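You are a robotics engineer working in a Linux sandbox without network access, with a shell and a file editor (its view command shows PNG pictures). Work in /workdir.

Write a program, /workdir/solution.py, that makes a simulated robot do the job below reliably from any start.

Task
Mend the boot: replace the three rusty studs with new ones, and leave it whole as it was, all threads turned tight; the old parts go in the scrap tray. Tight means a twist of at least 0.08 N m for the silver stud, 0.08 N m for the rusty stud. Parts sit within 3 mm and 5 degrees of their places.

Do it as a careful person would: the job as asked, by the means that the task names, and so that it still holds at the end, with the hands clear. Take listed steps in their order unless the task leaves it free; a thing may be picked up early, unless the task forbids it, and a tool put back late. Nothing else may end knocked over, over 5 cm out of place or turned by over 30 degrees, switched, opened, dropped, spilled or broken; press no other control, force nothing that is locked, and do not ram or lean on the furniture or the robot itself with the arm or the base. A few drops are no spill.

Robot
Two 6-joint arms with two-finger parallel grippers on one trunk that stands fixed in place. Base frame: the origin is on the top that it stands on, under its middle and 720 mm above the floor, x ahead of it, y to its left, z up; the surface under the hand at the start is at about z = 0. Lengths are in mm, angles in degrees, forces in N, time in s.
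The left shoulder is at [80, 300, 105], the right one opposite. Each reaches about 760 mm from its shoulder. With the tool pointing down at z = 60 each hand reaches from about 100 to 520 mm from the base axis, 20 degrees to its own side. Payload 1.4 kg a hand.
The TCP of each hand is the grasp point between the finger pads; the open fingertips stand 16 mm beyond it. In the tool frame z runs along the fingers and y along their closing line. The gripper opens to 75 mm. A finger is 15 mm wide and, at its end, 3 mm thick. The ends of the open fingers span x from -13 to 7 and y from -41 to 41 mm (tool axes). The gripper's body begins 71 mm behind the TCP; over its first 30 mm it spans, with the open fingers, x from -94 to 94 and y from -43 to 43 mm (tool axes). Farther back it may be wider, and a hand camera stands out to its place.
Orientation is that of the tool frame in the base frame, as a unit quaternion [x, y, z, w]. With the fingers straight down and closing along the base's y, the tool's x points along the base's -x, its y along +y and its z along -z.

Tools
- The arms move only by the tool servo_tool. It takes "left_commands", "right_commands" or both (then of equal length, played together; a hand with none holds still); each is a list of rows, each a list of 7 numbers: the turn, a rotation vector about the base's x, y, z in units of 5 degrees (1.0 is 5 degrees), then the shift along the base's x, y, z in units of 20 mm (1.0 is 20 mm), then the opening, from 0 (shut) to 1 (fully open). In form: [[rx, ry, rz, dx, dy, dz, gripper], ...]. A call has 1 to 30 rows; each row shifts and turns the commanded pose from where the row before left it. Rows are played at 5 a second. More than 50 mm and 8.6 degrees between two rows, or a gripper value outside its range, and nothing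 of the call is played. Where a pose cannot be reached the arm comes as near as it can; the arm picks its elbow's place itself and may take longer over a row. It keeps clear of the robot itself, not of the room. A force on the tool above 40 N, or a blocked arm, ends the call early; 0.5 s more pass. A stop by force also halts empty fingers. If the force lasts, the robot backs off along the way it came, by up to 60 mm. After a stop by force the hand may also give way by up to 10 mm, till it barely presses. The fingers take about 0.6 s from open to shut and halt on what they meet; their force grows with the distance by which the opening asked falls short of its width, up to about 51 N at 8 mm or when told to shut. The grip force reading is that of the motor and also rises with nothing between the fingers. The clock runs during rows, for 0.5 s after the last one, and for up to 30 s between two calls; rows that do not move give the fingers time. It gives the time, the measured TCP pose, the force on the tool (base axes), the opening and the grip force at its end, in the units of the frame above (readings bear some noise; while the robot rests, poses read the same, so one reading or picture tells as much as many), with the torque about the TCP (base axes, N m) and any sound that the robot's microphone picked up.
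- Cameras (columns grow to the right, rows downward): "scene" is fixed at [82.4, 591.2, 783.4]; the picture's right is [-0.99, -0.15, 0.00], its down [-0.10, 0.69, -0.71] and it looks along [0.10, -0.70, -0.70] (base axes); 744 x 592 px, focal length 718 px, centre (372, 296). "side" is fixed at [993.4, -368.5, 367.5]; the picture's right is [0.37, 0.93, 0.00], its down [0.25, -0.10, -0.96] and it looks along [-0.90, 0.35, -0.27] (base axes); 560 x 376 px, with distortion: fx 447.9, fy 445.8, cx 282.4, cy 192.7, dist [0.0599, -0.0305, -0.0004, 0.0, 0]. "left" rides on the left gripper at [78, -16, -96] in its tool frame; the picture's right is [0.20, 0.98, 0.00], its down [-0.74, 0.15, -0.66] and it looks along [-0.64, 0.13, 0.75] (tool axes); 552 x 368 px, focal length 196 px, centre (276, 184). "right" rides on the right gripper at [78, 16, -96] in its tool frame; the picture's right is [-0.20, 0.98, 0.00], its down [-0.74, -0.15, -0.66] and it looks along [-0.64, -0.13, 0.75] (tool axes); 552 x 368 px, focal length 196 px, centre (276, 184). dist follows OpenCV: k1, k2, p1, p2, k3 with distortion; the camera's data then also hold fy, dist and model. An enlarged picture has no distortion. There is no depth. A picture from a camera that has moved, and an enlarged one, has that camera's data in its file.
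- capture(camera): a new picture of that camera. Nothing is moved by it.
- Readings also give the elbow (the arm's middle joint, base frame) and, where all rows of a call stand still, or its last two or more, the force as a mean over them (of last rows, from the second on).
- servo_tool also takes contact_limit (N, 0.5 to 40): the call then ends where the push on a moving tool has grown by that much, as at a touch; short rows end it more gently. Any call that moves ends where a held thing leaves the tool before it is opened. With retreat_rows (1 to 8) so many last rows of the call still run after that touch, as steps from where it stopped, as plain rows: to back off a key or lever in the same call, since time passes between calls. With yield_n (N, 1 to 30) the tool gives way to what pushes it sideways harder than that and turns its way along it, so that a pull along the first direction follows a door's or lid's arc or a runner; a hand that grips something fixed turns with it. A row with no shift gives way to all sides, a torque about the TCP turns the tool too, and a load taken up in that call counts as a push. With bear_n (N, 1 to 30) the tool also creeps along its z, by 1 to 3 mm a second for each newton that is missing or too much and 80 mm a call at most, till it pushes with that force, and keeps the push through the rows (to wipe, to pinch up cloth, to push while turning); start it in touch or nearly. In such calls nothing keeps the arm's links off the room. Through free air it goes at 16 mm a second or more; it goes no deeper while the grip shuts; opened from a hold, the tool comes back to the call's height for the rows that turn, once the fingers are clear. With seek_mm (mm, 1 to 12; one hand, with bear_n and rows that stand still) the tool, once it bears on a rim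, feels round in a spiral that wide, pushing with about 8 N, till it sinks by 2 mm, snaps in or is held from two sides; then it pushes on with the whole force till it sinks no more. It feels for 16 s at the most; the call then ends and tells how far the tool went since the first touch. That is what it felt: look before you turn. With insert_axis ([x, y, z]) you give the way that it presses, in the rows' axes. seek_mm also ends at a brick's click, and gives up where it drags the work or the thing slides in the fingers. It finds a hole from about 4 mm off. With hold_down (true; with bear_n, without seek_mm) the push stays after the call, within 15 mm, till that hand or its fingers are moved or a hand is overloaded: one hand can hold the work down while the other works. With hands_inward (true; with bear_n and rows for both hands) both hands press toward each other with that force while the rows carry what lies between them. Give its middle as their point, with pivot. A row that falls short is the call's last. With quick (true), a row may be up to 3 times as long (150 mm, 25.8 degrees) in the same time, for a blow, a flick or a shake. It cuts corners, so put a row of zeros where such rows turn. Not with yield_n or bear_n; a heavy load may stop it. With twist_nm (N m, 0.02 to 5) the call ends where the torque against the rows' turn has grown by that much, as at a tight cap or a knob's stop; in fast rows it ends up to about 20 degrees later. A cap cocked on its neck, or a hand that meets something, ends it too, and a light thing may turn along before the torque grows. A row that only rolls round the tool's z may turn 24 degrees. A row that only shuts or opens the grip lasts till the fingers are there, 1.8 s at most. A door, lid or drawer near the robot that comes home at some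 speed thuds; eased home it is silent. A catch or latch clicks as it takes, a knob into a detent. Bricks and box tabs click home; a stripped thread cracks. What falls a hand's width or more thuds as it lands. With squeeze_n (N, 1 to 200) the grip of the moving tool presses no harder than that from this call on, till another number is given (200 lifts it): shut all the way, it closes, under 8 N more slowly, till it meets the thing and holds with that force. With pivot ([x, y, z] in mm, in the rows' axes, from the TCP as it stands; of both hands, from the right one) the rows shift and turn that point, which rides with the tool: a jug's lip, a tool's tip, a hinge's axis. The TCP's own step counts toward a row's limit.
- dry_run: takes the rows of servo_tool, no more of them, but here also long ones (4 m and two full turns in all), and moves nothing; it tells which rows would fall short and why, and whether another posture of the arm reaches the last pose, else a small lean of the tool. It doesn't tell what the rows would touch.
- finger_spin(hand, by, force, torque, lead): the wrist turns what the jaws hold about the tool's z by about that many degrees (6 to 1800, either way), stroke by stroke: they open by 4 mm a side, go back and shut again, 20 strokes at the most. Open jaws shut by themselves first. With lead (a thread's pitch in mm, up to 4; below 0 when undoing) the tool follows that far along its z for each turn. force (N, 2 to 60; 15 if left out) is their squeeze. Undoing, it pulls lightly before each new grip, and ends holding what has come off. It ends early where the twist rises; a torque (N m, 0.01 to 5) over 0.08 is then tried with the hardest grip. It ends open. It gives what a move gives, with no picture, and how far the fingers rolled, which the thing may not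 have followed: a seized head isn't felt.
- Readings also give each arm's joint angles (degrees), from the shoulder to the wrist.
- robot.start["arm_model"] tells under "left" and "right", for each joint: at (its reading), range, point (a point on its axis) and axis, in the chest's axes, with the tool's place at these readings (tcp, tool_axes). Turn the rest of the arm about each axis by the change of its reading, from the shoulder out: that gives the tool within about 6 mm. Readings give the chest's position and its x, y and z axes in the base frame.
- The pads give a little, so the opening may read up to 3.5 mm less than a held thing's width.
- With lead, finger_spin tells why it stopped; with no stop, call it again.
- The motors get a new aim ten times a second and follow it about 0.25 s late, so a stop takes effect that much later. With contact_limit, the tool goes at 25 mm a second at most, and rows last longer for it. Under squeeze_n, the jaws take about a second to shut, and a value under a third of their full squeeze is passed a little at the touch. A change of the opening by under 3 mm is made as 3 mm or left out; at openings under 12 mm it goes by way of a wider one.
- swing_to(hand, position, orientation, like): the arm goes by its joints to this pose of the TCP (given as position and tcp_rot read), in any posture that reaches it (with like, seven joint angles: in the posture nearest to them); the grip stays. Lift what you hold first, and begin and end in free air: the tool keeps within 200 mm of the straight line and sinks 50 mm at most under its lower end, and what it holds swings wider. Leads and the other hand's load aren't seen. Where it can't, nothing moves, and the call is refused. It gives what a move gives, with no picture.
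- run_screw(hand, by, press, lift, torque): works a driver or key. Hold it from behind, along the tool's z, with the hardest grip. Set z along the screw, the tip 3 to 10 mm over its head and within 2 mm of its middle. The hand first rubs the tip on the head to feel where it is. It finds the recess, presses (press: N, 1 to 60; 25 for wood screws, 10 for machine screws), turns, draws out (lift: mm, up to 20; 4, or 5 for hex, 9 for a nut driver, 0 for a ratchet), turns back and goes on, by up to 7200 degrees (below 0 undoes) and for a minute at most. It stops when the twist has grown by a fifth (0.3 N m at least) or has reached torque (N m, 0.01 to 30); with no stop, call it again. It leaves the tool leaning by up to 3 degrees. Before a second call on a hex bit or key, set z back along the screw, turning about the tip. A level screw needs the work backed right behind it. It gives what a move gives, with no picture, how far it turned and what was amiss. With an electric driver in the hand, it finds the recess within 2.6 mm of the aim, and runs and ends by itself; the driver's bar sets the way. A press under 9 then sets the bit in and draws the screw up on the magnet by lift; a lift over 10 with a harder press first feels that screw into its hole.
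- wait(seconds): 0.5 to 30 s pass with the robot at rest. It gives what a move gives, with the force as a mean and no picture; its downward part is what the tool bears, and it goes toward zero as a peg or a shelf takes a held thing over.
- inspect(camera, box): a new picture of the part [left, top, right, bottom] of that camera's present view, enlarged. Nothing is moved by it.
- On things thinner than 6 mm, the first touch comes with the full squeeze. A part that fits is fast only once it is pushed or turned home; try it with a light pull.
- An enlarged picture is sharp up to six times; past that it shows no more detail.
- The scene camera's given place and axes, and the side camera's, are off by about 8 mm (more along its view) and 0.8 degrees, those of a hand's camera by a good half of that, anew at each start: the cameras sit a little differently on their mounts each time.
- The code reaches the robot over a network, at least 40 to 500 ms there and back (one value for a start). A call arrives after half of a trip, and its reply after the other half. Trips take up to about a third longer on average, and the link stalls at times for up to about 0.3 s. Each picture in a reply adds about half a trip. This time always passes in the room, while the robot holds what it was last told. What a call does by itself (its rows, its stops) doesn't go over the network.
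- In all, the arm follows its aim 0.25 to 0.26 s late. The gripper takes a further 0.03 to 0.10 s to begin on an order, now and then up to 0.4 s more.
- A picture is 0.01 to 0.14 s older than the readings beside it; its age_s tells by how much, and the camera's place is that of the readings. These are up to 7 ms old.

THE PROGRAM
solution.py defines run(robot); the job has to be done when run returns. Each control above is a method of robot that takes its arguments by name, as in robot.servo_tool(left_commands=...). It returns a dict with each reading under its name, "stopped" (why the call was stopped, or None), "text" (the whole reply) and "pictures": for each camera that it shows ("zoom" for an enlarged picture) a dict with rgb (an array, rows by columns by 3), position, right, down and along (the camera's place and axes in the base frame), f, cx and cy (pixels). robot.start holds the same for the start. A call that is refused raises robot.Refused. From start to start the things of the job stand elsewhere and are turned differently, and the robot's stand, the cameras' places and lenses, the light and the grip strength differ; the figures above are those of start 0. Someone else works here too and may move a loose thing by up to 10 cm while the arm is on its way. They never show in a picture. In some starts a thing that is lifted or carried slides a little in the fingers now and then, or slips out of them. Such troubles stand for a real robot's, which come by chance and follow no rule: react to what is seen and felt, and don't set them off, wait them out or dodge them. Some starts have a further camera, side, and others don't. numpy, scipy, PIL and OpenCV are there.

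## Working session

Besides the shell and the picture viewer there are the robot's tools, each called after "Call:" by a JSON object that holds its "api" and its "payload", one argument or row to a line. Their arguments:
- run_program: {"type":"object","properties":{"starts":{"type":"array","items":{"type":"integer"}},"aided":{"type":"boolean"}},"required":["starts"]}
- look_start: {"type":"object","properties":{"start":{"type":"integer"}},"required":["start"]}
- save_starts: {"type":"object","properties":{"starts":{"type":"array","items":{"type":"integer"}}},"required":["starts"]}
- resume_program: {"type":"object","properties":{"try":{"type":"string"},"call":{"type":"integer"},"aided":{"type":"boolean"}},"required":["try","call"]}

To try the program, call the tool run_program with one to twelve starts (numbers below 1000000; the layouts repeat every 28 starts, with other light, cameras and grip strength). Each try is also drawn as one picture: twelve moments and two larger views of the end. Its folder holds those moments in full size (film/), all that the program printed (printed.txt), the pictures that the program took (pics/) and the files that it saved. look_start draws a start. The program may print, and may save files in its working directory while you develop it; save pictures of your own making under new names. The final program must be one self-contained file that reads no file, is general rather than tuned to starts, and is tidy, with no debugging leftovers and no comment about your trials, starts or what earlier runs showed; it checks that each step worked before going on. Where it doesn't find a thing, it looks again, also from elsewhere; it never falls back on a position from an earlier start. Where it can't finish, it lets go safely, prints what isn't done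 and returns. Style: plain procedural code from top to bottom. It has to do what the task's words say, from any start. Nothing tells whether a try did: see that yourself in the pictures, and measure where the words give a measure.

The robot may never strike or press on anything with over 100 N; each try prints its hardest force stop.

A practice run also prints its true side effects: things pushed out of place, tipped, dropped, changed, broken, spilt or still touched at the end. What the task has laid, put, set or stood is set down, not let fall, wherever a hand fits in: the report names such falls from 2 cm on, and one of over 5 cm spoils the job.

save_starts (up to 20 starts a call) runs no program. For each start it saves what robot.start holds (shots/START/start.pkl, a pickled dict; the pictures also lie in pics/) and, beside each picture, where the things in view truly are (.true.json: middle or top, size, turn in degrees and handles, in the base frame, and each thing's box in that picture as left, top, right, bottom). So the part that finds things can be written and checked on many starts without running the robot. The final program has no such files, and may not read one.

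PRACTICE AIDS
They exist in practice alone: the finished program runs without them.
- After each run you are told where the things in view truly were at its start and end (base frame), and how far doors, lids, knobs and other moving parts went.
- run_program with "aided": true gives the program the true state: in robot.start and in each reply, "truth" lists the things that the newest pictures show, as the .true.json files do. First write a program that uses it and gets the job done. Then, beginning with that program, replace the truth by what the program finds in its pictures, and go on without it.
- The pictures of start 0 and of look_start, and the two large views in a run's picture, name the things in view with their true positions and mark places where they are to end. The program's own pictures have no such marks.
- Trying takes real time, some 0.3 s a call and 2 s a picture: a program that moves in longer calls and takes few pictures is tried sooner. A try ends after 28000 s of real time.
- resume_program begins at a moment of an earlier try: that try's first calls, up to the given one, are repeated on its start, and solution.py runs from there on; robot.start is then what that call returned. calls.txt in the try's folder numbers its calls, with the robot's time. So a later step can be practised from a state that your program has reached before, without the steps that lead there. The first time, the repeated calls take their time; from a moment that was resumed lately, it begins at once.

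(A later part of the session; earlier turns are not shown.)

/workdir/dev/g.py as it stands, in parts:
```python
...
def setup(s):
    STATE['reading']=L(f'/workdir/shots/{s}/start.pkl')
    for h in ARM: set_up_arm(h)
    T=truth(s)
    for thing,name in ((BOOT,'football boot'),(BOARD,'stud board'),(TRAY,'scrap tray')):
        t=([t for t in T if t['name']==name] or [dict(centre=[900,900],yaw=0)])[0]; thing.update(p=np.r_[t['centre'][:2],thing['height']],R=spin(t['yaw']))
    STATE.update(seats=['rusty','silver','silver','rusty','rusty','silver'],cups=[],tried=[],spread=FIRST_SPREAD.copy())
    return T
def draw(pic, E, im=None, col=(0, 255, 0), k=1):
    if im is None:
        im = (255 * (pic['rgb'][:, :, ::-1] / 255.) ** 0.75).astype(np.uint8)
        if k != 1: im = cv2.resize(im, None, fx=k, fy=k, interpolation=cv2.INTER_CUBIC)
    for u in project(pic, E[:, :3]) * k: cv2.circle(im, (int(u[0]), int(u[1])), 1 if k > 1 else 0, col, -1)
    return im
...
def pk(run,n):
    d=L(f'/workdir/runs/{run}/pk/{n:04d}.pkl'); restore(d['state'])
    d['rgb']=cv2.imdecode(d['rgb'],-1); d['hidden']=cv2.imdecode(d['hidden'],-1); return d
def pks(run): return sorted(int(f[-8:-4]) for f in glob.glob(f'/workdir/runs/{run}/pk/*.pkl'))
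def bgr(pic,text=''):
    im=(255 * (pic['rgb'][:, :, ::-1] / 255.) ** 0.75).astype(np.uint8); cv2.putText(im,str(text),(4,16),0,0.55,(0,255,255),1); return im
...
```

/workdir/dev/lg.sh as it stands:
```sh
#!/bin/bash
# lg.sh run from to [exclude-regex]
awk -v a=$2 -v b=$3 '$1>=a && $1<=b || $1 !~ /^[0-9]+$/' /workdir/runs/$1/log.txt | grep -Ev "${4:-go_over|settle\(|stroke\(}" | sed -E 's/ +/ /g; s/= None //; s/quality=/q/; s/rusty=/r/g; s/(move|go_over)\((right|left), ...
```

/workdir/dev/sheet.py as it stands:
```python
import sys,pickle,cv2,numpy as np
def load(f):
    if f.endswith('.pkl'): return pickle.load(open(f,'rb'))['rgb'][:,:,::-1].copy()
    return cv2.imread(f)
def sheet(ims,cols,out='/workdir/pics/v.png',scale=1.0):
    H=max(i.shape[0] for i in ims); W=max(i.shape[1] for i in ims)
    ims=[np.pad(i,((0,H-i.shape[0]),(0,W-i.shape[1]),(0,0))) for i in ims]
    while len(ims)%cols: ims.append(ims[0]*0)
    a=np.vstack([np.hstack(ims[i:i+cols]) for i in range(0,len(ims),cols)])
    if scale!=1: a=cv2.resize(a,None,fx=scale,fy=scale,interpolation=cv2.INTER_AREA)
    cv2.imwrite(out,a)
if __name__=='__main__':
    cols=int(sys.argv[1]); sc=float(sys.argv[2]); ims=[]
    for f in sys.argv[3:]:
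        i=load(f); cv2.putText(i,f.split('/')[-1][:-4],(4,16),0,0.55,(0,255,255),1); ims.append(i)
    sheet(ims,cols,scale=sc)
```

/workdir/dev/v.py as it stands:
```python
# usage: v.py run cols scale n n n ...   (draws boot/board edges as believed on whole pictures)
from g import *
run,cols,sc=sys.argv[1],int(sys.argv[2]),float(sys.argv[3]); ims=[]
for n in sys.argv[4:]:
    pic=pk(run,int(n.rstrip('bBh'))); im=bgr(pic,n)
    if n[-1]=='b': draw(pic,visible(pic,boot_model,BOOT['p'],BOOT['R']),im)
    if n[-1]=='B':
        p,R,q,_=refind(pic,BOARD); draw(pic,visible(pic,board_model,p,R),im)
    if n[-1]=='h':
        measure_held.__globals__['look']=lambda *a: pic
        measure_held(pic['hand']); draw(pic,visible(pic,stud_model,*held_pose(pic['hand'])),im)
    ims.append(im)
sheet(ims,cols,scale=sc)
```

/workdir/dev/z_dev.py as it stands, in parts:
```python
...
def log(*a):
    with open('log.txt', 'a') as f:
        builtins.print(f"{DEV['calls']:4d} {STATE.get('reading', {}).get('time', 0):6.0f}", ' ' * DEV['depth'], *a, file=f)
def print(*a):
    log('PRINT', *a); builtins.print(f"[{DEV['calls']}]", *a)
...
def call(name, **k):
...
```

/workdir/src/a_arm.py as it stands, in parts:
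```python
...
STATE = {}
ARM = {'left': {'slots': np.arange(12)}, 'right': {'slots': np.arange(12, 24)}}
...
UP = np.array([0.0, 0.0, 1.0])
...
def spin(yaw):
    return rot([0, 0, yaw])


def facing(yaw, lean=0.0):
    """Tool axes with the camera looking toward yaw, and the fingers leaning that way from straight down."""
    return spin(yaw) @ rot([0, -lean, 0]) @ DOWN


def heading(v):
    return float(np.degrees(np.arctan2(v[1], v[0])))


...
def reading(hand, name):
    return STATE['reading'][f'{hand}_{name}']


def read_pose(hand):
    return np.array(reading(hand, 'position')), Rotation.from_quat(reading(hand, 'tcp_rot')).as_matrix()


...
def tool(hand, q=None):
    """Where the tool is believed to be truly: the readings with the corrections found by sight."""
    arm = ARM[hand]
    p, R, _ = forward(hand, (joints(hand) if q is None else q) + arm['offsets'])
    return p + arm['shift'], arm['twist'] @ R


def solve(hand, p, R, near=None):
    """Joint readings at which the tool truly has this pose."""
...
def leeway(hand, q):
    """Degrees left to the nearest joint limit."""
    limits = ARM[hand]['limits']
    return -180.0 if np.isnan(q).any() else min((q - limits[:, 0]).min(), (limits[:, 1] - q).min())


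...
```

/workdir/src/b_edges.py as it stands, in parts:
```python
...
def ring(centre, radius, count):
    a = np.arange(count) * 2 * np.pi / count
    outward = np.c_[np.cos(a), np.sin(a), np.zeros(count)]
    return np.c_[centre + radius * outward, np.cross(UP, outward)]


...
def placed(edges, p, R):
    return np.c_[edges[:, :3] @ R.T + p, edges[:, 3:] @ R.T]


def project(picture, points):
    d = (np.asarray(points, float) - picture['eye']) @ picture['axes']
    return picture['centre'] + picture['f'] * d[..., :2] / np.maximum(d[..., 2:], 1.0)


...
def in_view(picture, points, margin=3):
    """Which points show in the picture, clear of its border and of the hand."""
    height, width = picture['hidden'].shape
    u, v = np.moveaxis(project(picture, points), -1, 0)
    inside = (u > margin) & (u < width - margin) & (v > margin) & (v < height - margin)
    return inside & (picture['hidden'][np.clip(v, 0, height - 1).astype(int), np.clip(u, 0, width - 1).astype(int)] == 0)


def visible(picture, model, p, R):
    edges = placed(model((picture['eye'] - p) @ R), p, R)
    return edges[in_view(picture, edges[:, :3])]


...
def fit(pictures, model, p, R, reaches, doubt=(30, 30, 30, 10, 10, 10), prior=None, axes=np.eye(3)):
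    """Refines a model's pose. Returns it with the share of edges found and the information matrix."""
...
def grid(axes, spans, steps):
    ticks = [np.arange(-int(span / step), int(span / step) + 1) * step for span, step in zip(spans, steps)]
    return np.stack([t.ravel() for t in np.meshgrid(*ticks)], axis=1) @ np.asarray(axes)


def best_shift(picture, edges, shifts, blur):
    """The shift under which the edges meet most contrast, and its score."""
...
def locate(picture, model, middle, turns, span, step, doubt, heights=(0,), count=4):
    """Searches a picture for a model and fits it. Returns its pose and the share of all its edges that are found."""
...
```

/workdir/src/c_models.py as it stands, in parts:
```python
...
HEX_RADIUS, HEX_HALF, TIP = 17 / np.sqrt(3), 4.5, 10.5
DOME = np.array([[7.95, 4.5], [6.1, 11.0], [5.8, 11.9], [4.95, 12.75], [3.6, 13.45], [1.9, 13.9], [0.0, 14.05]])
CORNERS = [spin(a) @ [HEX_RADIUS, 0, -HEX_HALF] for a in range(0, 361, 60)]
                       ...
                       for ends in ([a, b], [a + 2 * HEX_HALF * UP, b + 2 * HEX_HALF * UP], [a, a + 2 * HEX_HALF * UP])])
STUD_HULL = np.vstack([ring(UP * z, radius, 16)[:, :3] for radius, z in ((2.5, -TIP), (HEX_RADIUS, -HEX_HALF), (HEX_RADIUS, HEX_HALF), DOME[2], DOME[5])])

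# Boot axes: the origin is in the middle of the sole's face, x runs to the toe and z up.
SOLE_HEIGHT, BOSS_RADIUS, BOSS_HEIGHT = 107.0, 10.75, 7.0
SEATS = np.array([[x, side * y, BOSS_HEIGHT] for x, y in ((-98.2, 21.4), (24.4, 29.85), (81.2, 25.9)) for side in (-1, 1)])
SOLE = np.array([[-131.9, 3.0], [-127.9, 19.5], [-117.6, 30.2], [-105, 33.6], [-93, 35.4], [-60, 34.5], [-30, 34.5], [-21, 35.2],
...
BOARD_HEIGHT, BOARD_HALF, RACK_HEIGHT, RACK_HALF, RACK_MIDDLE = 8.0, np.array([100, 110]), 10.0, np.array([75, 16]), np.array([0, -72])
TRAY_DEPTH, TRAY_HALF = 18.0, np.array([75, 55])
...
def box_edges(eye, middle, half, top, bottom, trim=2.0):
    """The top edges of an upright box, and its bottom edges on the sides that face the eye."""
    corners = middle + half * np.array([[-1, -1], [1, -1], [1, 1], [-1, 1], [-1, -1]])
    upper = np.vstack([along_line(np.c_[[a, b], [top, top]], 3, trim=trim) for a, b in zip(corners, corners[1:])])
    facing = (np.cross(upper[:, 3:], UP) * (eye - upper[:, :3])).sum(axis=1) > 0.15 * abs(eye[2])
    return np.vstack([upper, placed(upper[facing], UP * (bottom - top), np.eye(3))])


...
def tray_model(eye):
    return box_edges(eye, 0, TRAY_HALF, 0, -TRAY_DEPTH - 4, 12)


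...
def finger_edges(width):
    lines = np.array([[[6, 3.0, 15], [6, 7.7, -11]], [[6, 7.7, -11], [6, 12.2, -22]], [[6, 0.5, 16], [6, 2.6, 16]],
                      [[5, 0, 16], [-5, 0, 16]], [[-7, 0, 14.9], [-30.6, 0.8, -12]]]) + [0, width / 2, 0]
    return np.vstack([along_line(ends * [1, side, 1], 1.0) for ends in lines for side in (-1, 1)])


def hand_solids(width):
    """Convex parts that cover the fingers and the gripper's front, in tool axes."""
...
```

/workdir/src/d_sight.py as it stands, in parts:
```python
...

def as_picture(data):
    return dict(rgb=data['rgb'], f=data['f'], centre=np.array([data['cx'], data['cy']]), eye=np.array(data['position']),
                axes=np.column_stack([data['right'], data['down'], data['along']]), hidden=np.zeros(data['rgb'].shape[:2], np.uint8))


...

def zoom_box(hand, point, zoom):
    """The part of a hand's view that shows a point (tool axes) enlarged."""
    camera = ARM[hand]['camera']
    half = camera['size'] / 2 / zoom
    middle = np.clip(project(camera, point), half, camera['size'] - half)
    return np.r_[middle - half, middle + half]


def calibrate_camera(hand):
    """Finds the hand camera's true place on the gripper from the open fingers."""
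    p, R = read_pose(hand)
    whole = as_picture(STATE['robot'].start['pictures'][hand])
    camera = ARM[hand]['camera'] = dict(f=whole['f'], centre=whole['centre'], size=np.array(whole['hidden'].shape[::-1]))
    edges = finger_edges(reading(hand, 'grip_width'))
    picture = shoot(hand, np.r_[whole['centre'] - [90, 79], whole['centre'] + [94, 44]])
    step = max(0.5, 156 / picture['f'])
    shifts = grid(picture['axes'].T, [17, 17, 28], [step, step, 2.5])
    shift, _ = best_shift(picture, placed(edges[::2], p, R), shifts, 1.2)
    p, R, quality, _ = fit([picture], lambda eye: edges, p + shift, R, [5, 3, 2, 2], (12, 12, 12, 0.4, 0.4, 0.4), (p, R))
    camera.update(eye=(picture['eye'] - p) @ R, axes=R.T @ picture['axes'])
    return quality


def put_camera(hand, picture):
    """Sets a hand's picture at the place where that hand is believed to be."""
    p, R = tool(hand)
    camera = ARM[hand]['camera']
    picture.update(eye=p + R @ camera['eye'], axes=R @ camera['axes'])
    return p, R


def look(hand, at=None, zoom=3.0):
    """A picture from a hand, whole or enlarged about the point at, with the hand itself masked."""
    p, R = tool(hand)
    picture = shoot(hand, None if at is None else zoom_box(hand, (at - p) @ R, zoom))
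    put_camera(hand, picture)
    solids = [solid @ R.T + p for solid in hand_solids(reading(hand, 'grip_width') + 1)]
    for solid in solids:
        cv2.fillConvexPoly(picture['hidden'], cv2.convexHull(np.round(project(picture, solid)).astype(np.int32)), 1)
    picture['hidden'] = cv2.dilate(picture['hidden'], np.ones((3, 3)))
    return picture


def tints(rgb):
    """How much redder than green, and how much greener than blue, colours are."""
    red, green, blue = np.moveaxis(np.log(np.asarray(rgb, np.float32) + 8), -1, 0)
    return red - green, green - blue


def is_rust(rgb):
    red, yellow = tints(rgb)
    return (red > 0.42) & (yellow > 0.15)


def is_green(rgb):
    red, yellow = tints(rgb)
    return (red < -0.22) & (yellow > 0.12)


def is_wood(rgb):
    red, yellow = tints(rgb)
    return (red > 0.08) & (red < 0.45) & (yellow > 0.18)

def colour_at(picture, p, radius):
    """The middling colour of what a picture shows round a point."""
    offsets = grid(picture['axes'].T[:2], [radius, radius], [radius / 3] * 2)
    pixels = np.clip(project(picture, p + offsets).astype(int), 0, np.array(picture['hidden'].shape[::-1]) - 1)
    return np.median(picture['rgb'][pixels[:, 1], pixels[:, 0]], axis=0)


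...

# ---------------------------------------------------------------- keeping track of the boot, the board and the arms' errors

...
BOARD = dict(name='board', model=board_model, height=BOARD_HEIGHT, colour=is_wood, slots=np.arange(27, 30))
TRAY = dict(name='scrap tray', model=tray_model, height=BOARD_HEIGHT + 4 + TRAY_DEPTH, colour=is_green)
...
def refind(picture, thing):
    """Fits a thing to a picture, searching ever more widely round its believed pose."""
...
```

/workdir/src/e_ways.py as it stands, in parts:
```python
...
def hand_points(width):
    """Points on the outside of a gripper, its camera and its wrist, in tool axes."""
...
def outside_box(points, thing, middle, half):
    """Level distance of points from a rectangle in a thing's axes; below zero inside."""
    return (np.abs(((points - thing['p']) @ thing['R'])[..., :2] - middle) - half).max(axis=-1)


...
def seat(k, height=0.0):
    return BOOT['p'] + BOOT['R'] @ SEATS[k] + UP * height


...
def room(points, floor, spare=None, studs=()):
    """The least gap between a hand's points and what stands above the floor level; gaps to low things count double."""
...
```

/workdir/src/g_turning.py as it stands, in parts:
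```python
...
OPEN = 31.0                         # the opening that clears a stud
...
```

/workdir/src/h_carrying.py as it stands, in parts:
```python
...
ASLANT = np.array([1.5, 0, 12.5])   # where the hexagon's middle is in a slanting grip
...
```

View /workdir/pics/v.png

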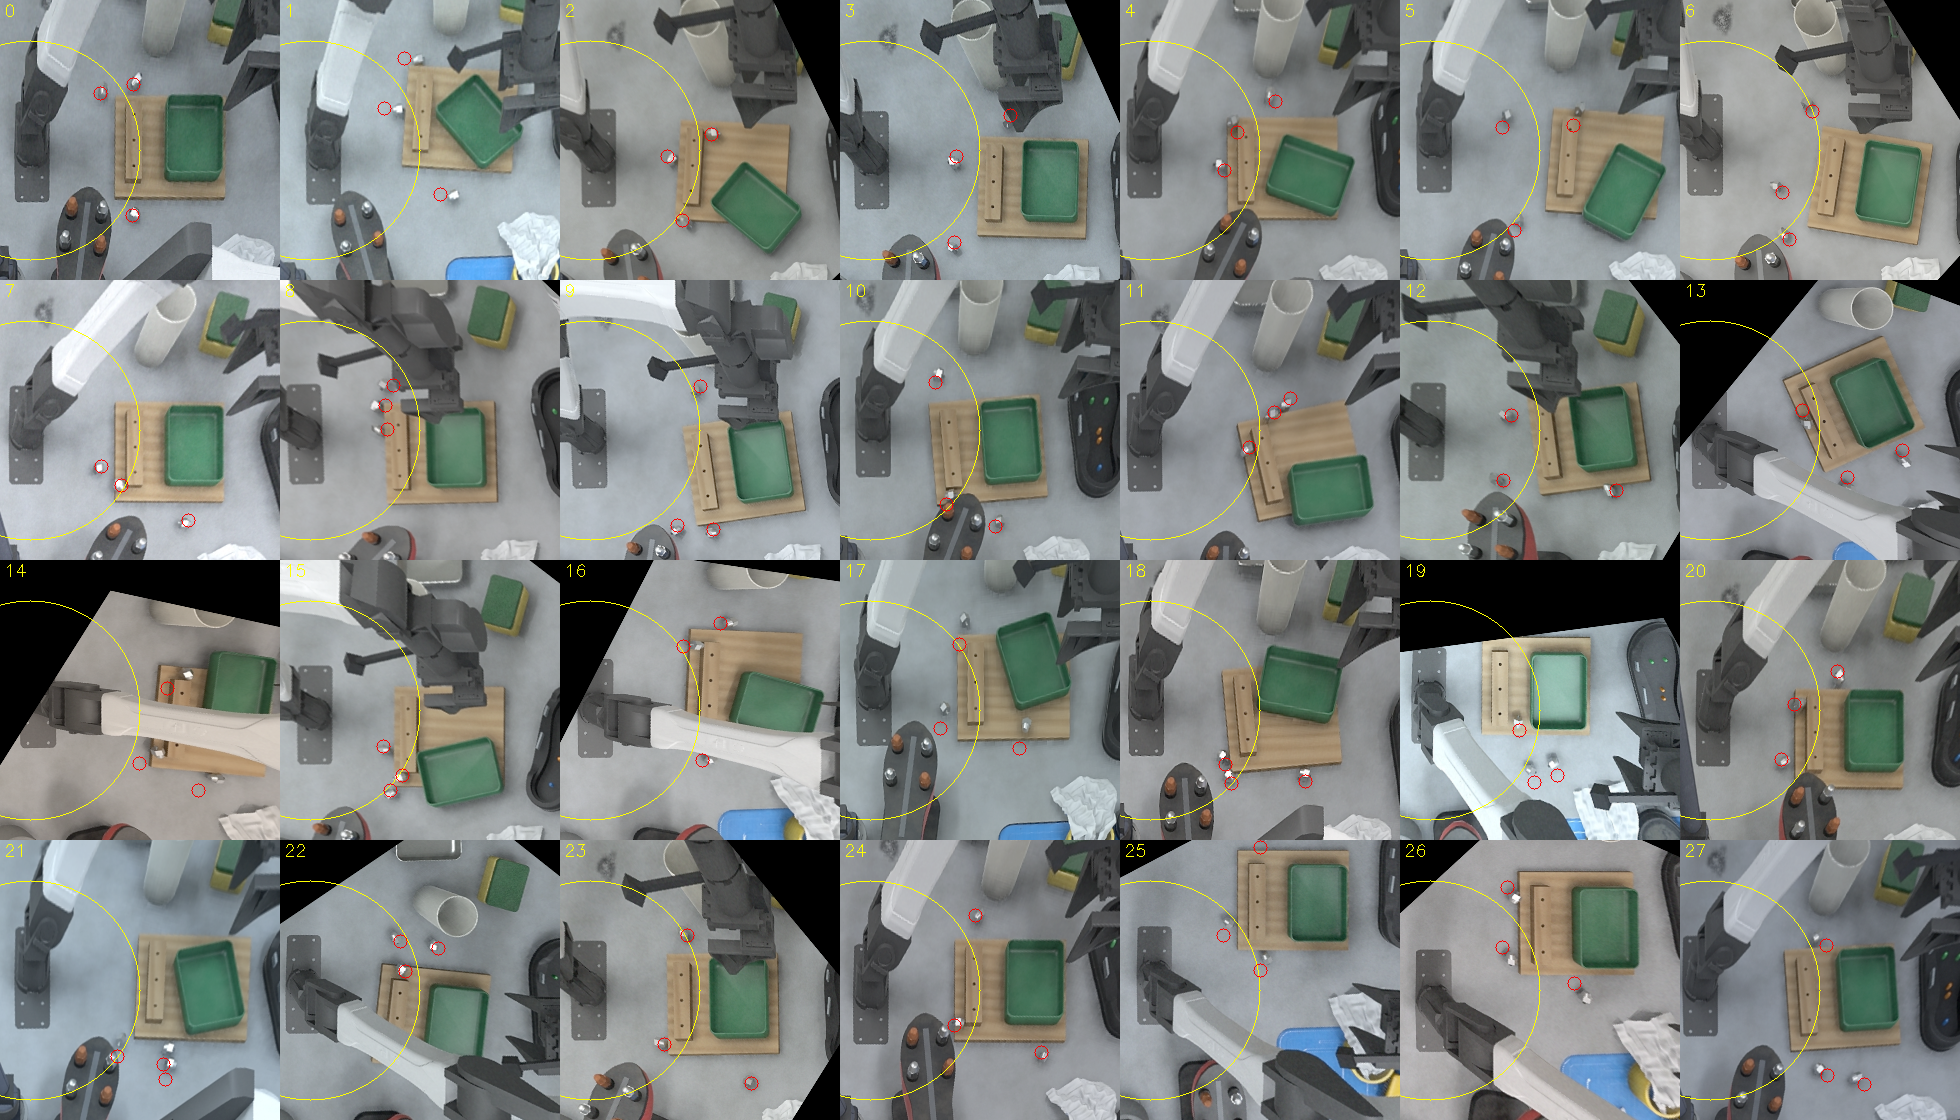

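```bash
cd /workdir/dev; cat > t27.py <<'EOF'
from g import *
shape=hand_points(OPEN)
def rowfor(place,floor,slant,studs):
    row=''
    for yaw in range(0,360,10):
        R=facing(yaw,-slant); p=place-R@ASLANT; P=shape@R.T+p
        g=room(P,floor,studs=studs)
        out=np.minimum(np.linalg.norm(P[:,:2]-[60,-300],axis=1)-240,outside_box(P,BOARD,0,BOARD_HALF)-20)
        g=min(g,np.maximum(-out,P[:,2]-50).min())
        lw=min(leeway('right',solve('right',p+UP*h,R)) for h in (0,25))
        row+=('.' if lw<0 else '#' if g<0 else str(int(min(9,g,1.5*lw))))
    return row
for s in (0,1,2,3,5,13,18,19,21,25):
    T=setup(s); STATE['seats']=['empty','silver','silver','empty','empty','silver']; print('layout',s,BOARD['p'],heading(BOARD['R'][:,0]))
    studs=[]
    for x in (-62,-25,25,62):
        place = BOARD['p'] + BOARD['R'] @ [x, -72, 18.5]
        print(f'{x:4d}',rowfor(place,18,47,studs),rowfor(place,18,43,studs))
for r in (130,170,210):
    place=np.r_[60+r,-300,8.5]; BOARD['p']=np.r_[900,0,8]; TRAY['p']=np.r_[900,0,30]; print(r,rowfor(place,0,43,[]),rowfor(place,0,39,[]))
EOF
python3 t27.py
```

```text
layout 0 [ 335. -305.    8.] -90.0
 -62 .......########99#....#9#########... .......#######699#.....99999######..
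 -25 ......#######599#....#9985######.... .....#######2999#....#9995#######...
  25 .....######5899.....3999######...... ....#######9999.....1999#######.....
  62 ....#########9.....5999######....... ...######99999.....5999#######......
layout 1 [ 332. -368.    8.] -87.0
 -62 .....######2299#....#6999######..... ....#######4899#....#699994#####....
 -25 ....#######999#....#9997######...... ...#######0999#.....9998#######.....
  25 ....########9......998######........ ...########69......998#######.......
  62 ...#########......59#######......... ...########8......29########........
layout 2 [ 334. -263.    8.] -87.0
 -62 .........######999......9########... ........#######999......9999999###..
 -25 .......#######999#....#999#####11... .......#######999#.....9993####25#..
  25 ......######9999#....0999#######.... .....#######9999.....#999#######....
  62 .....########99.....2999######...... ....#####199999.....1999#######.....
layout 3 [ 390. -237.    8.] -88.0
 -62 ..........#######........#######.... .........########........999#####...
 -25 .........########.......7#######.... .........########.......7#######....
  25 ........#######5.......########..... .......########6.......########.....
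  62 .......######09.......########...... ......###902309.......#########.....
layout 5 [ 398. -254.    8.] -86.0
 -62 ..........#######.......2#######.... .........########.......199999##....
 -25 .........#######........#######..... ........########........#######1....
  25 .......#######1.......2#######...... .......#######1.......0########.....
  62 .......######3........#######....... ......###05454........########......
layout 13 [ 347. -372.    8.] -114.00000000000001
 -62 .......#######73......#########..... ......########81......999######.....
 -25 ......######399......99#######...... .....#######399......996#######.....
  25 ....#######999.....1998######....... ....#######999......998#######......
  62 ...#######999.....1999######........ ...####999999......999#######.......
layout 18 [ 327. -274.    8.] -95.0
 -62 .........######399......#########... ........#######999......96########..
 -25 .......######0999#....#99########... ......#######0999#.....994########..
  25 ......######0132#....#9742######.... .....#######0132#....#9742#######...
  62 ....########99##....#9994######..... ...#######6999##....#9994#######....
layout 19 [ 278. -326.    8.] -91.0
 -62 .....#########92###..##############. #############092###..###5999########
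 -25 ...#######8999####.####992########.. #########09999###...###99990########
  25 .##########9####.####9999#######.... ########0999####.####9999###########
  62 .#############...##7999#######...... #########993##..###7999########.....
layout 21 [ 374. -272.    8.] -88.0
 -62 .........#######5.......6#######.... ........########5.......999######...
 -25 ........#######9.......97######..... .......########9.......99#######....
  25 .......######99.......91######...... ......#######99.......92#######.....
  62 ......#######9.......90######....... .....####29999.......91#######......
layout 25 [900. 900.   8.] 0.0
 -62 .................................... ....................................
 -25 .................................... ....................................
  25 .................................... ....................................
  62 .................................... ....................................
130 ##################.#####9999######## ##################.#####99990#######
170 ################.....#6999########## #################...##6999##########
210 ....###########3.....6999########... ..#############5.....8999##########.
```

```bash
cd /workdir/dev; cat > t28.py <<'EOF'
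from g import *
from PIL import Image
def stats(rgb,box):
    l,t,r,b=box; w,h=r-l,b-t; c=rgb[max(0,t+h//3):b-h//3+1,max(0,l+w//3):r-w//3+1].reshape(-1,3)
    return np.median(c,axis=0) if len(c) else None
for s in range(28):
    row=f'{s:2d}'
    for cam in ('scene','right','left'):
        rgb=np.array(Image.open(f'/workdir/shots/{s}/pics/000_{cam}.png').convert('RGB')); T=json.load(open(f'/workdir/shots/{s}/pics/000_{cam}.true.json'))['things']
        a,b=tints(rgb); row+=f' | {cam[0]} wb {np.median(a):5.2f} {np.median(b):5.2f}'
        if cam=='scene':
            v=[tints(c) for t in T if t['name']=='rusty stud' and (c:=stats(rgb,t['box'])) is not None]
            row+=' rust '+' '.join(f'{x:.2f}/{y:.2f}' for x,y in v)
    print(row)
for run in ('020_start0','020_start1','020_start2'):
    for n in pks(run)[:5]:
        pic=pk(run,n); a,b=tints(pic['rgb'])
        print(run,n,f'{np.median(a):5.2f} {np.median(b):5.2f}',[(k,np.round(tints(colour_at(pic,seat(k,10),4)),2).tolist()) for k in (0,3,4,1) if in_view(pic,seat(k,10))])
EOF
python3 t28.py | cut -c1-200
```

```text
 0 | s wb -0.07 -0.04 rust 0.49/0.39 0.48/0.37 0.48/0.38 | r wb -0.10 -0.03 | l wb -0.07 -0.03
 1 | s wb -0.10 -0.04 rust 0.44/0.36 0.45/0.32 0.45/0.36 | r wb -0.02  0.03 | l wb -0.05 -0.02
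 2 | s wb -0.02  0.03 rust 0.53/0.41 0.51/0.45 0.52/0.41 | r wb -0.02  0.03 | l wb -0.02  0.02
 3 | s wb -0.08 -0.03 rust 0.45/0.32 0.47/0.35 0.48/0.35 | r wb -0.05  0.02 | l wb -0.04 -0.02
 4 | s wb -0.03 -0.01 rust 0.53/0.41 0.51/0.41 0.50/0.40 | r wb -0.03 -0.03 | l wb -0.10 -0.05
 5 | s wb -0.06 -0.02 rust 0.49/0.41 0.48/0.37 0.48/0.38 | r wb -0.07  0.00 | l wb -0.06 -0.05
 6 | s wb -0.00  0.02 rust 0.54/0.42 0.53/0.42 0.57/0.40 | r wb  0.02  0.06 | l wb  0.00 -0.01
 7 | s wb -0.03 -0.04 rust 0.51/0.35 0.51/0.33 0.49/0.36 | r wb -0.03 -0.02 | l wb -0.06 -0.06
 8 | s wb -0.01  0.00 rust 0.55/0.41 0.53/0.38 0.54/0.39 | r wb -0.03  0.04 | l wb -0.09 -0.07
 9 | s wb -0.05 -0.03 rust 0.46/0.36 0.50/0.33 0.47/0.33 | r wb  0.00  0.02 | l wb  0.00 -0.02
10 | s wb -0.06 -0.02 rust 0.48/0.40 0.48/0.37 0.51/0.37 | r wb -0.03  0.00 | l wb -0.04 -0.04
11 | s wb -0.03 -0.03 rust 0.52/0.39 0.51/0.37 0.52/0.40 | r wb -0.02  0.02 | l wb -0.02 -0.02
12 | s wb -0.06  0.02 rust 0.48/0.41 0.47/0.44 0.48/0.40 | r wb  0.05  0.06 | l wb -0.01  0.02
13 | s wb -0.03 -0.03 rust 0.53/0.36 0.49/0.37 0.51/0.39 | r wb -0.04 -0.04 | l wb -0.05 -0.02
14 | s wb  0.06  0.07 rust 0.60/0.48 0.60/0.46 0.60/0.51 | r wb -0.02  0.01 | l wb  0.00 -0.02
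15 | s wb -0.03  0.00 rust 0.51/0.37 0.50/0.39 0.49/0.37 | r wb -0.02  0.03 | l wb -0.02  0.00
16 | s wb -0.01  0.00 rust 0.54/0.41 0.51/0.38 0.53/0.41 | r wb -0.01  0.03 | l wb -0.05 -0.03
17 | s wb -0.09 -0.02 rust 0.46/0.37 0.46/0.39 0.44/0.39 | r wb -0.04  0.00 | l wb -0.02 -0.03
18 | s wb -0.01  0.00 rust 0.55/0.41 0.54/0.41 0.53/0.39 | r wb -0.03  0.00 | l wb -0.04 -0.03
19 | s wb -0.10 -0.04 rust 0.45/0.34 0.44/0.34 0.44/0.35 | r wb -0.07 -0.03 | l wb -0.09 -0.08
20 | s wb -0.02  0.02 rust 0.52/0.43 0.50/0.44 0.54/0.41 | r wb -0.00  0.03 | l wb  0.00  0.01
21 | s wb -0.13 -0.08 rust 0.42/0.32 0.41/0.32 0.40/0.31 | r wb -0.06 -0.01 | l wb -0.08 -0.08
22 | s wb -0.06 -0.02 rust 0.48/0.38 0.47/0.36 0.47/0.38 | r wb -0.05 -0.02 | l wb -0.03 -0.03
23 | s wb -0.02  0.02 rust 0.50/0.39 0.52/0.37 0.52/0.38 | r wb  0.00  0.05 | l wb -0.02 -0.04
24 | s wb -0.02 -0.03 rust 0.54/0.39 0.54/0.35 0.52/0.37 | r wb -0.01 -0.02 | l wb -0.05 -0.05
25 | s wb -0.04 -0.03 rust 0.50/0.41 0.51/0.36 0.50/0.41 | r wb -0.06 -0.02 | l wb -0.04 -0.03
26 | s wb  0.02  0.01 rust 0.57/0.42 0.56/0.41 0.55/0.42 | r wb -0.06 -0.02 | l wb  0.00  0.02
27 | s wb -0.06 -0.07 rust 0.47/0.36 0.47/0.33 0.49/0.33 | r wb -0.05 -0.07 | l wb -0.06 -0.09
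020_start0 8 -0.10 -0.04 [(0, [-0.09000000357627869, -0.03999999910593033]), (1, [-0.10999999940395355, -0.05000000074505806])]
020_start0 10 -0.10 -0.04 [(0, [0.41999998688697815, 0.3700000047683716]), (3, [0.3499999940395355, 0.18000000715255737]), (4, [0.41999998688697815, 0.36000001430511475]), (1, [-0.09000000357627869, -
020_start0 12 -0.10 -0.04 [(3, [0.3799999952316284, 0.3199999928474426]), (4, [0.4399999976158142, 0.33000001311302185])]
020_start0 14 -0.10 -0.04 [(0, [0.4099999964237213, 0.3700000047683716]), (3, [0.46000000834465027, 0.41999998688697815]), (4, [0.4000000059604645, 0.3400000035762787]), (1, [-0.09000000357627869, -0.
020_start0 17 -0.10 -0.04 [(4, [0.4300000071525574, 0.28999999165534973])]
020_start1 8 -0.02  0.03 [(0, [-0.029999999329447746, 0.009999999776482582]), (1, [-0.03999999910593033, -0.03999999910593033])]
020_start1 10 -0.02  0.02 [(0, [0.5099999904632568, 0.36000001430511475]), (3, [0.4399999976158142, 0.36000001430511475]), (4, [0.49000000953674316, 0.4099999964237213]), (1, [0.019999999552965164, -0
020_start1 12 -0.02  0.02 [(3, [0.4699999988079071, 0.3799999952316284]), (4, [0.5099999904632568, 0.41999998688697815]), (1, [0.019999999552965164, 0.05000000074505806])]
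020_start1 15 -0.02  0.02 [(0, [0.5099999904632568, 0.4300000071525574]), (3, [0.49000000953674316, 0.3799999952316284]), (4, [0.5199999809265137, 0.4099999964237213])]
020_start1 16 -0.01  0.02 [(3, [0.47999998927116394, 0.3700000047683716])]
020_start2 8 -0.02  0.00 [(0, [-0.019999999552965164, 0.0]), (1, [-0.5799999833106995, -0.44999998807907104])]
020_start2 10 -0.02  0.00 [(0, [0.5, 0.3199999928474426]), (4, [0.5, 0.4000000059604645]), (1, [-0.07000000029802322, -0.019999999552965164])]
020_start2 12 -0.03  0.00 [(3, [0.3700000047683716, 0.28999999165534973]), (4, [0.47999998927116394, 0.38999998569488525]), (1, [-0.019999999552965164, 0.009999999776482582])]
020_start2 15 -0.01  0.03 [(0, [0.17000000178813934, 0.23999999463558197]), (1, [0.03999999910593033, 0.05000000074505806])]
020_start2 18 -0.01  0.03 [(0, [0.5199999809265137, 0.4099999964237213]), (4, [0.5299999713897705, 0.41999998688697815])]
```

```bash
cd /workdir
python3 - <<'EOF'
def sub(f, a, b, new):
    s=open(f).read(); i=s.index(a); j=s.index(b, i) if b else len(s); open(f,'w').write(s[:i]+new+s[j:])
def rep(f, a, b):
    s=open(f).read(); assert s.count(a)==1, (f,a,s.count(a)); open(f,'w').write(s.replace(a,b))
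sub('src/c_models.py','STUD_HULL =','\n\n# Boot axes',
"STUD_HULL = np.vstack([CORNERS, np.add(CORNERS, 2 * HEX_HALF * UP)] + [ring(UP * z, radius, 12)[:, :3] for radius, z in ((2.5, -TIP), DOME[2], DOME[4])])")
rep('src/c_models.py',"    return box_edges(eye, 0, TRAY_HALF, 0, -TRAY_DEPTH - 4, 12)","    return np.vstack([box_edges(eye, 0, TRAY_HALF, 0, -TRAY_DEPTH - 4, 14)])")
f='src/d_sight.py'
sub(f,'def as_picture','def zoom_box','''def tints(rgb):
    """How much redder than green, and how much greener than blue, colours are."""
    red, green, blue = np.moveaxis(np.log(np.asarray(rgb, np.float32) + 8), -1, 0)
    return red - green, green - blue


def shoot(camera, box=None):
    """A whole or enlarged picture, freed of the colour cast that the camera showed at the start."""
    if box is None:
        data = call('capture', camera=camera)['pictures'][camera]
    else:
        data = call('inspect', camera=camera, box=[int(round(side)) for side in box])['pictures']['zoom']
    red, yellow = np.clip(np.median(tints(STATE['robot'].start['pictures'][camera]['rgb']), axis=(1, 2)), -0.15, 0.15)
    return dict(rgb=np.clip(data['rgb'] * np.exp([-red, 0, yellow]) + 0.5, 0, 255).astype(np.uint8),
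                f=data['f'], centre=np.array([data['cx'], data['cy']]), eye=np.array(data['position']),
                axes=np.column_stack([data['right'], data['down'], data['along']]), hidden=np.zeros(data['rgb'].shape[:2], np.uint8))


''')
sub(f,'def calibrate_camera','def put_camera','''def calibrate_camera(hand):
    """Finds the hand camera's true place on the gripper from the open fingers. Tells whether they showed clearly."""
    p, R = read_pose(hand)
    whole = STATE['robot'].start['pictures'][hand]
    camera = ARM[hand]['camera'] = dict(f=whole['f'], centre=np.array([whole['cx'], whole['cy']]), size=np.array(whole['rgb'].shape[1::-1]))
    edges = finger_edges(reading(hand, 'grip_width'))
    picture = shoot(hand, np.r_[camera['centre'] - [90, 79], camera['centre'] + [94, 44]])
    step = max(0.5, 156 / picture['f'])
    shifts = grid(picture['axes'].T, [17, 17, 28], [step, step, 2.5])
    shift, _ = best_shift(picture, placed(edges[::2], p, R), shifts, 1.2)
    p, R, quality, _ = fit([picture], lambda eye: edges, p + shift, R, [5, 3, 2, 2], (12, 12, 12, 0.4, 0.4, 0.4), (p, R))
    camera.update(eye=(picture['eye'] - p) @ R, axes=R.T @ picture['axes'])
    return quality > 0.65


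''')
sub(f,'def look(hand','# ---------------------------------------------------------------- keeping','''def hiding(picture, solids):
    """The picture with convex solids masked."""
    mask = np.zeros_like(picture['hidden'])
    for solid in solids:
        if ((solid - picture['eye']) @ picture['axes'][:, 2]).min() > 5:
            cv2.fillConvexPoly(mask, cv2.convexHull(np.round(project(picture, solid)).astype(np.int32)), 1)
    return dict(picture, hidden=picture['hidden'] | cv2.dilate(mask, np.ones((3, 3))))


def look(hand, at=None, zoom=3.0):
    """A picture from a hand, whole or enlarged about the point at, with the hand itself masked."""
    p, R = tool(hand)
    picture = shoot(hand, None if at is None else zoom_box(hand, (at - p) @ R, zoom))
    put_camera(hand, picture)
    return hiding(picture, [solid @ R.T + p for solid in hand_solids(reading(hand, 'grip_width'))])


def is_rust(rgb):
    red, yellow = tints(rgb)
    return (red > 0.37) & (yellow > 0.2)


def is_green(rgb):
    red, yellow = tints(rgb)
    return (red < -0.18) & (yellow > 0.1)


def is_wood(rgb):
    red, yellow = tints(rgb)
    return (red > 0.1) & (red < 0.4) & (yellow > 0.18)


def share_of(picture, colour, p, radius):
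    """How much of what a picture shows round a point has a colour."""
    points = p + grid(picture['axes'].T[:2], [radius, radius], [radius / 4] * 2)
    pixels = project(picture, points[in_view(picture, points)]).astype(int)
    return colour(picture['rgb'][pixels[:, 1], pixels[:, 0]]).sum() / max(1, len(pixels))


def patches(picture, colour, spread):
    found = cv2.morphologyEx(colour(cv2.blur(picture['rgb'], (3, 3))).astype(np.uint8), cv2.MORPH_OPEN, np.ones((3, 3)))
    return cv2.dilate(found, np.ones((2 * spread + 1, 2 * spread + 1)))


def only_near(picture, colour):
    """The picture with everything masked that isn't near this colour."""
    return dict(picture, hidden=picture['hidden'] | (1 - patches(picture, colour, 9))) if colour else picture


''')
EOF
cat > dev/t29.py <<'EOF'
from g import *
def wb(pic,run):
    from PIL import Image
    rgb=np.array(Image.open(f"/workdir/runs/{run}/pics/000_{pic['hand']}.png").convert('RGB')); red,yellow=np.median(tints(rgb),axis=(1,2))
    pic['rgb']=np.clip(pic['rgb']*np.exp([-red,0,yellow])+.5,0,255).astype(np.uint8); return pic
ims=[]
for run,n in [('020_start0',81),('020_start0',84),('020_start0',92),('020_start2',114),('020_start2',133),('020_start1',121)]:
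    pic=wb(pk(run,n),run); pic0=pic; pic=dict(pic,hidden=pic['hidden']|patches(pic,is_green,4))
    im=bgr(pic,n); im[pic['hidden']>0]//=2; im[is_rust(pic['rgb'])]=(255,0,255)
    p,R,q,_=refind(pic,BOARD); print(n,q,p-BOARD['p']); draw(pic,visible(pic,board_model,p,R),im)
    p,R,q=locate(only_near(pic0,is_green), tray_model, np.r_[TRAY['p'][:2], TRAY['height']], [spin(y) for y in range(0,180,4)], 140, 2.5, (20, 20, 15, 2, 2, 10),(-12,0,12)); print('  tray',q,p)
    draw(pic0,visible(pic0,tray_model,p,R),im,(0,255,255)); ims.append(im)
sheet(ims,3,scale=1.2)
EOF
cd dev; python3 t29.py
```

```text
81 0.842655549123478 [-8.38  7.2  -5.53]
  tray 0.9343204109562164 [ 373.36 -308.99   17.42]
84 0.6434173041751229 [-1.44  7.22  3.45]
  tray 0.6280693738532149 [ 356.52 -319.37   41.75]
92 0.7255374492441075 [-43.01   9.22   8.33]
  tray 0.5179382669783827 [ 373.27 -309.38   29.99]
114 0.8260292827275878 [-12.04 -23.79 -18.16]
  tray 0.8374808841538548 [ 379.05 -185.93   15.69]
133 0.6563379015279445 [-5.15  1.91 -6.1 ]
  tray 0.6967846718688523 [ 379.55 -199.29   28.67]
121 0.7761764863076356 [-10.01   4.65  -8.73]
  tray 0.9589481505046372 [ 387.77 -339.18   13.63]
```

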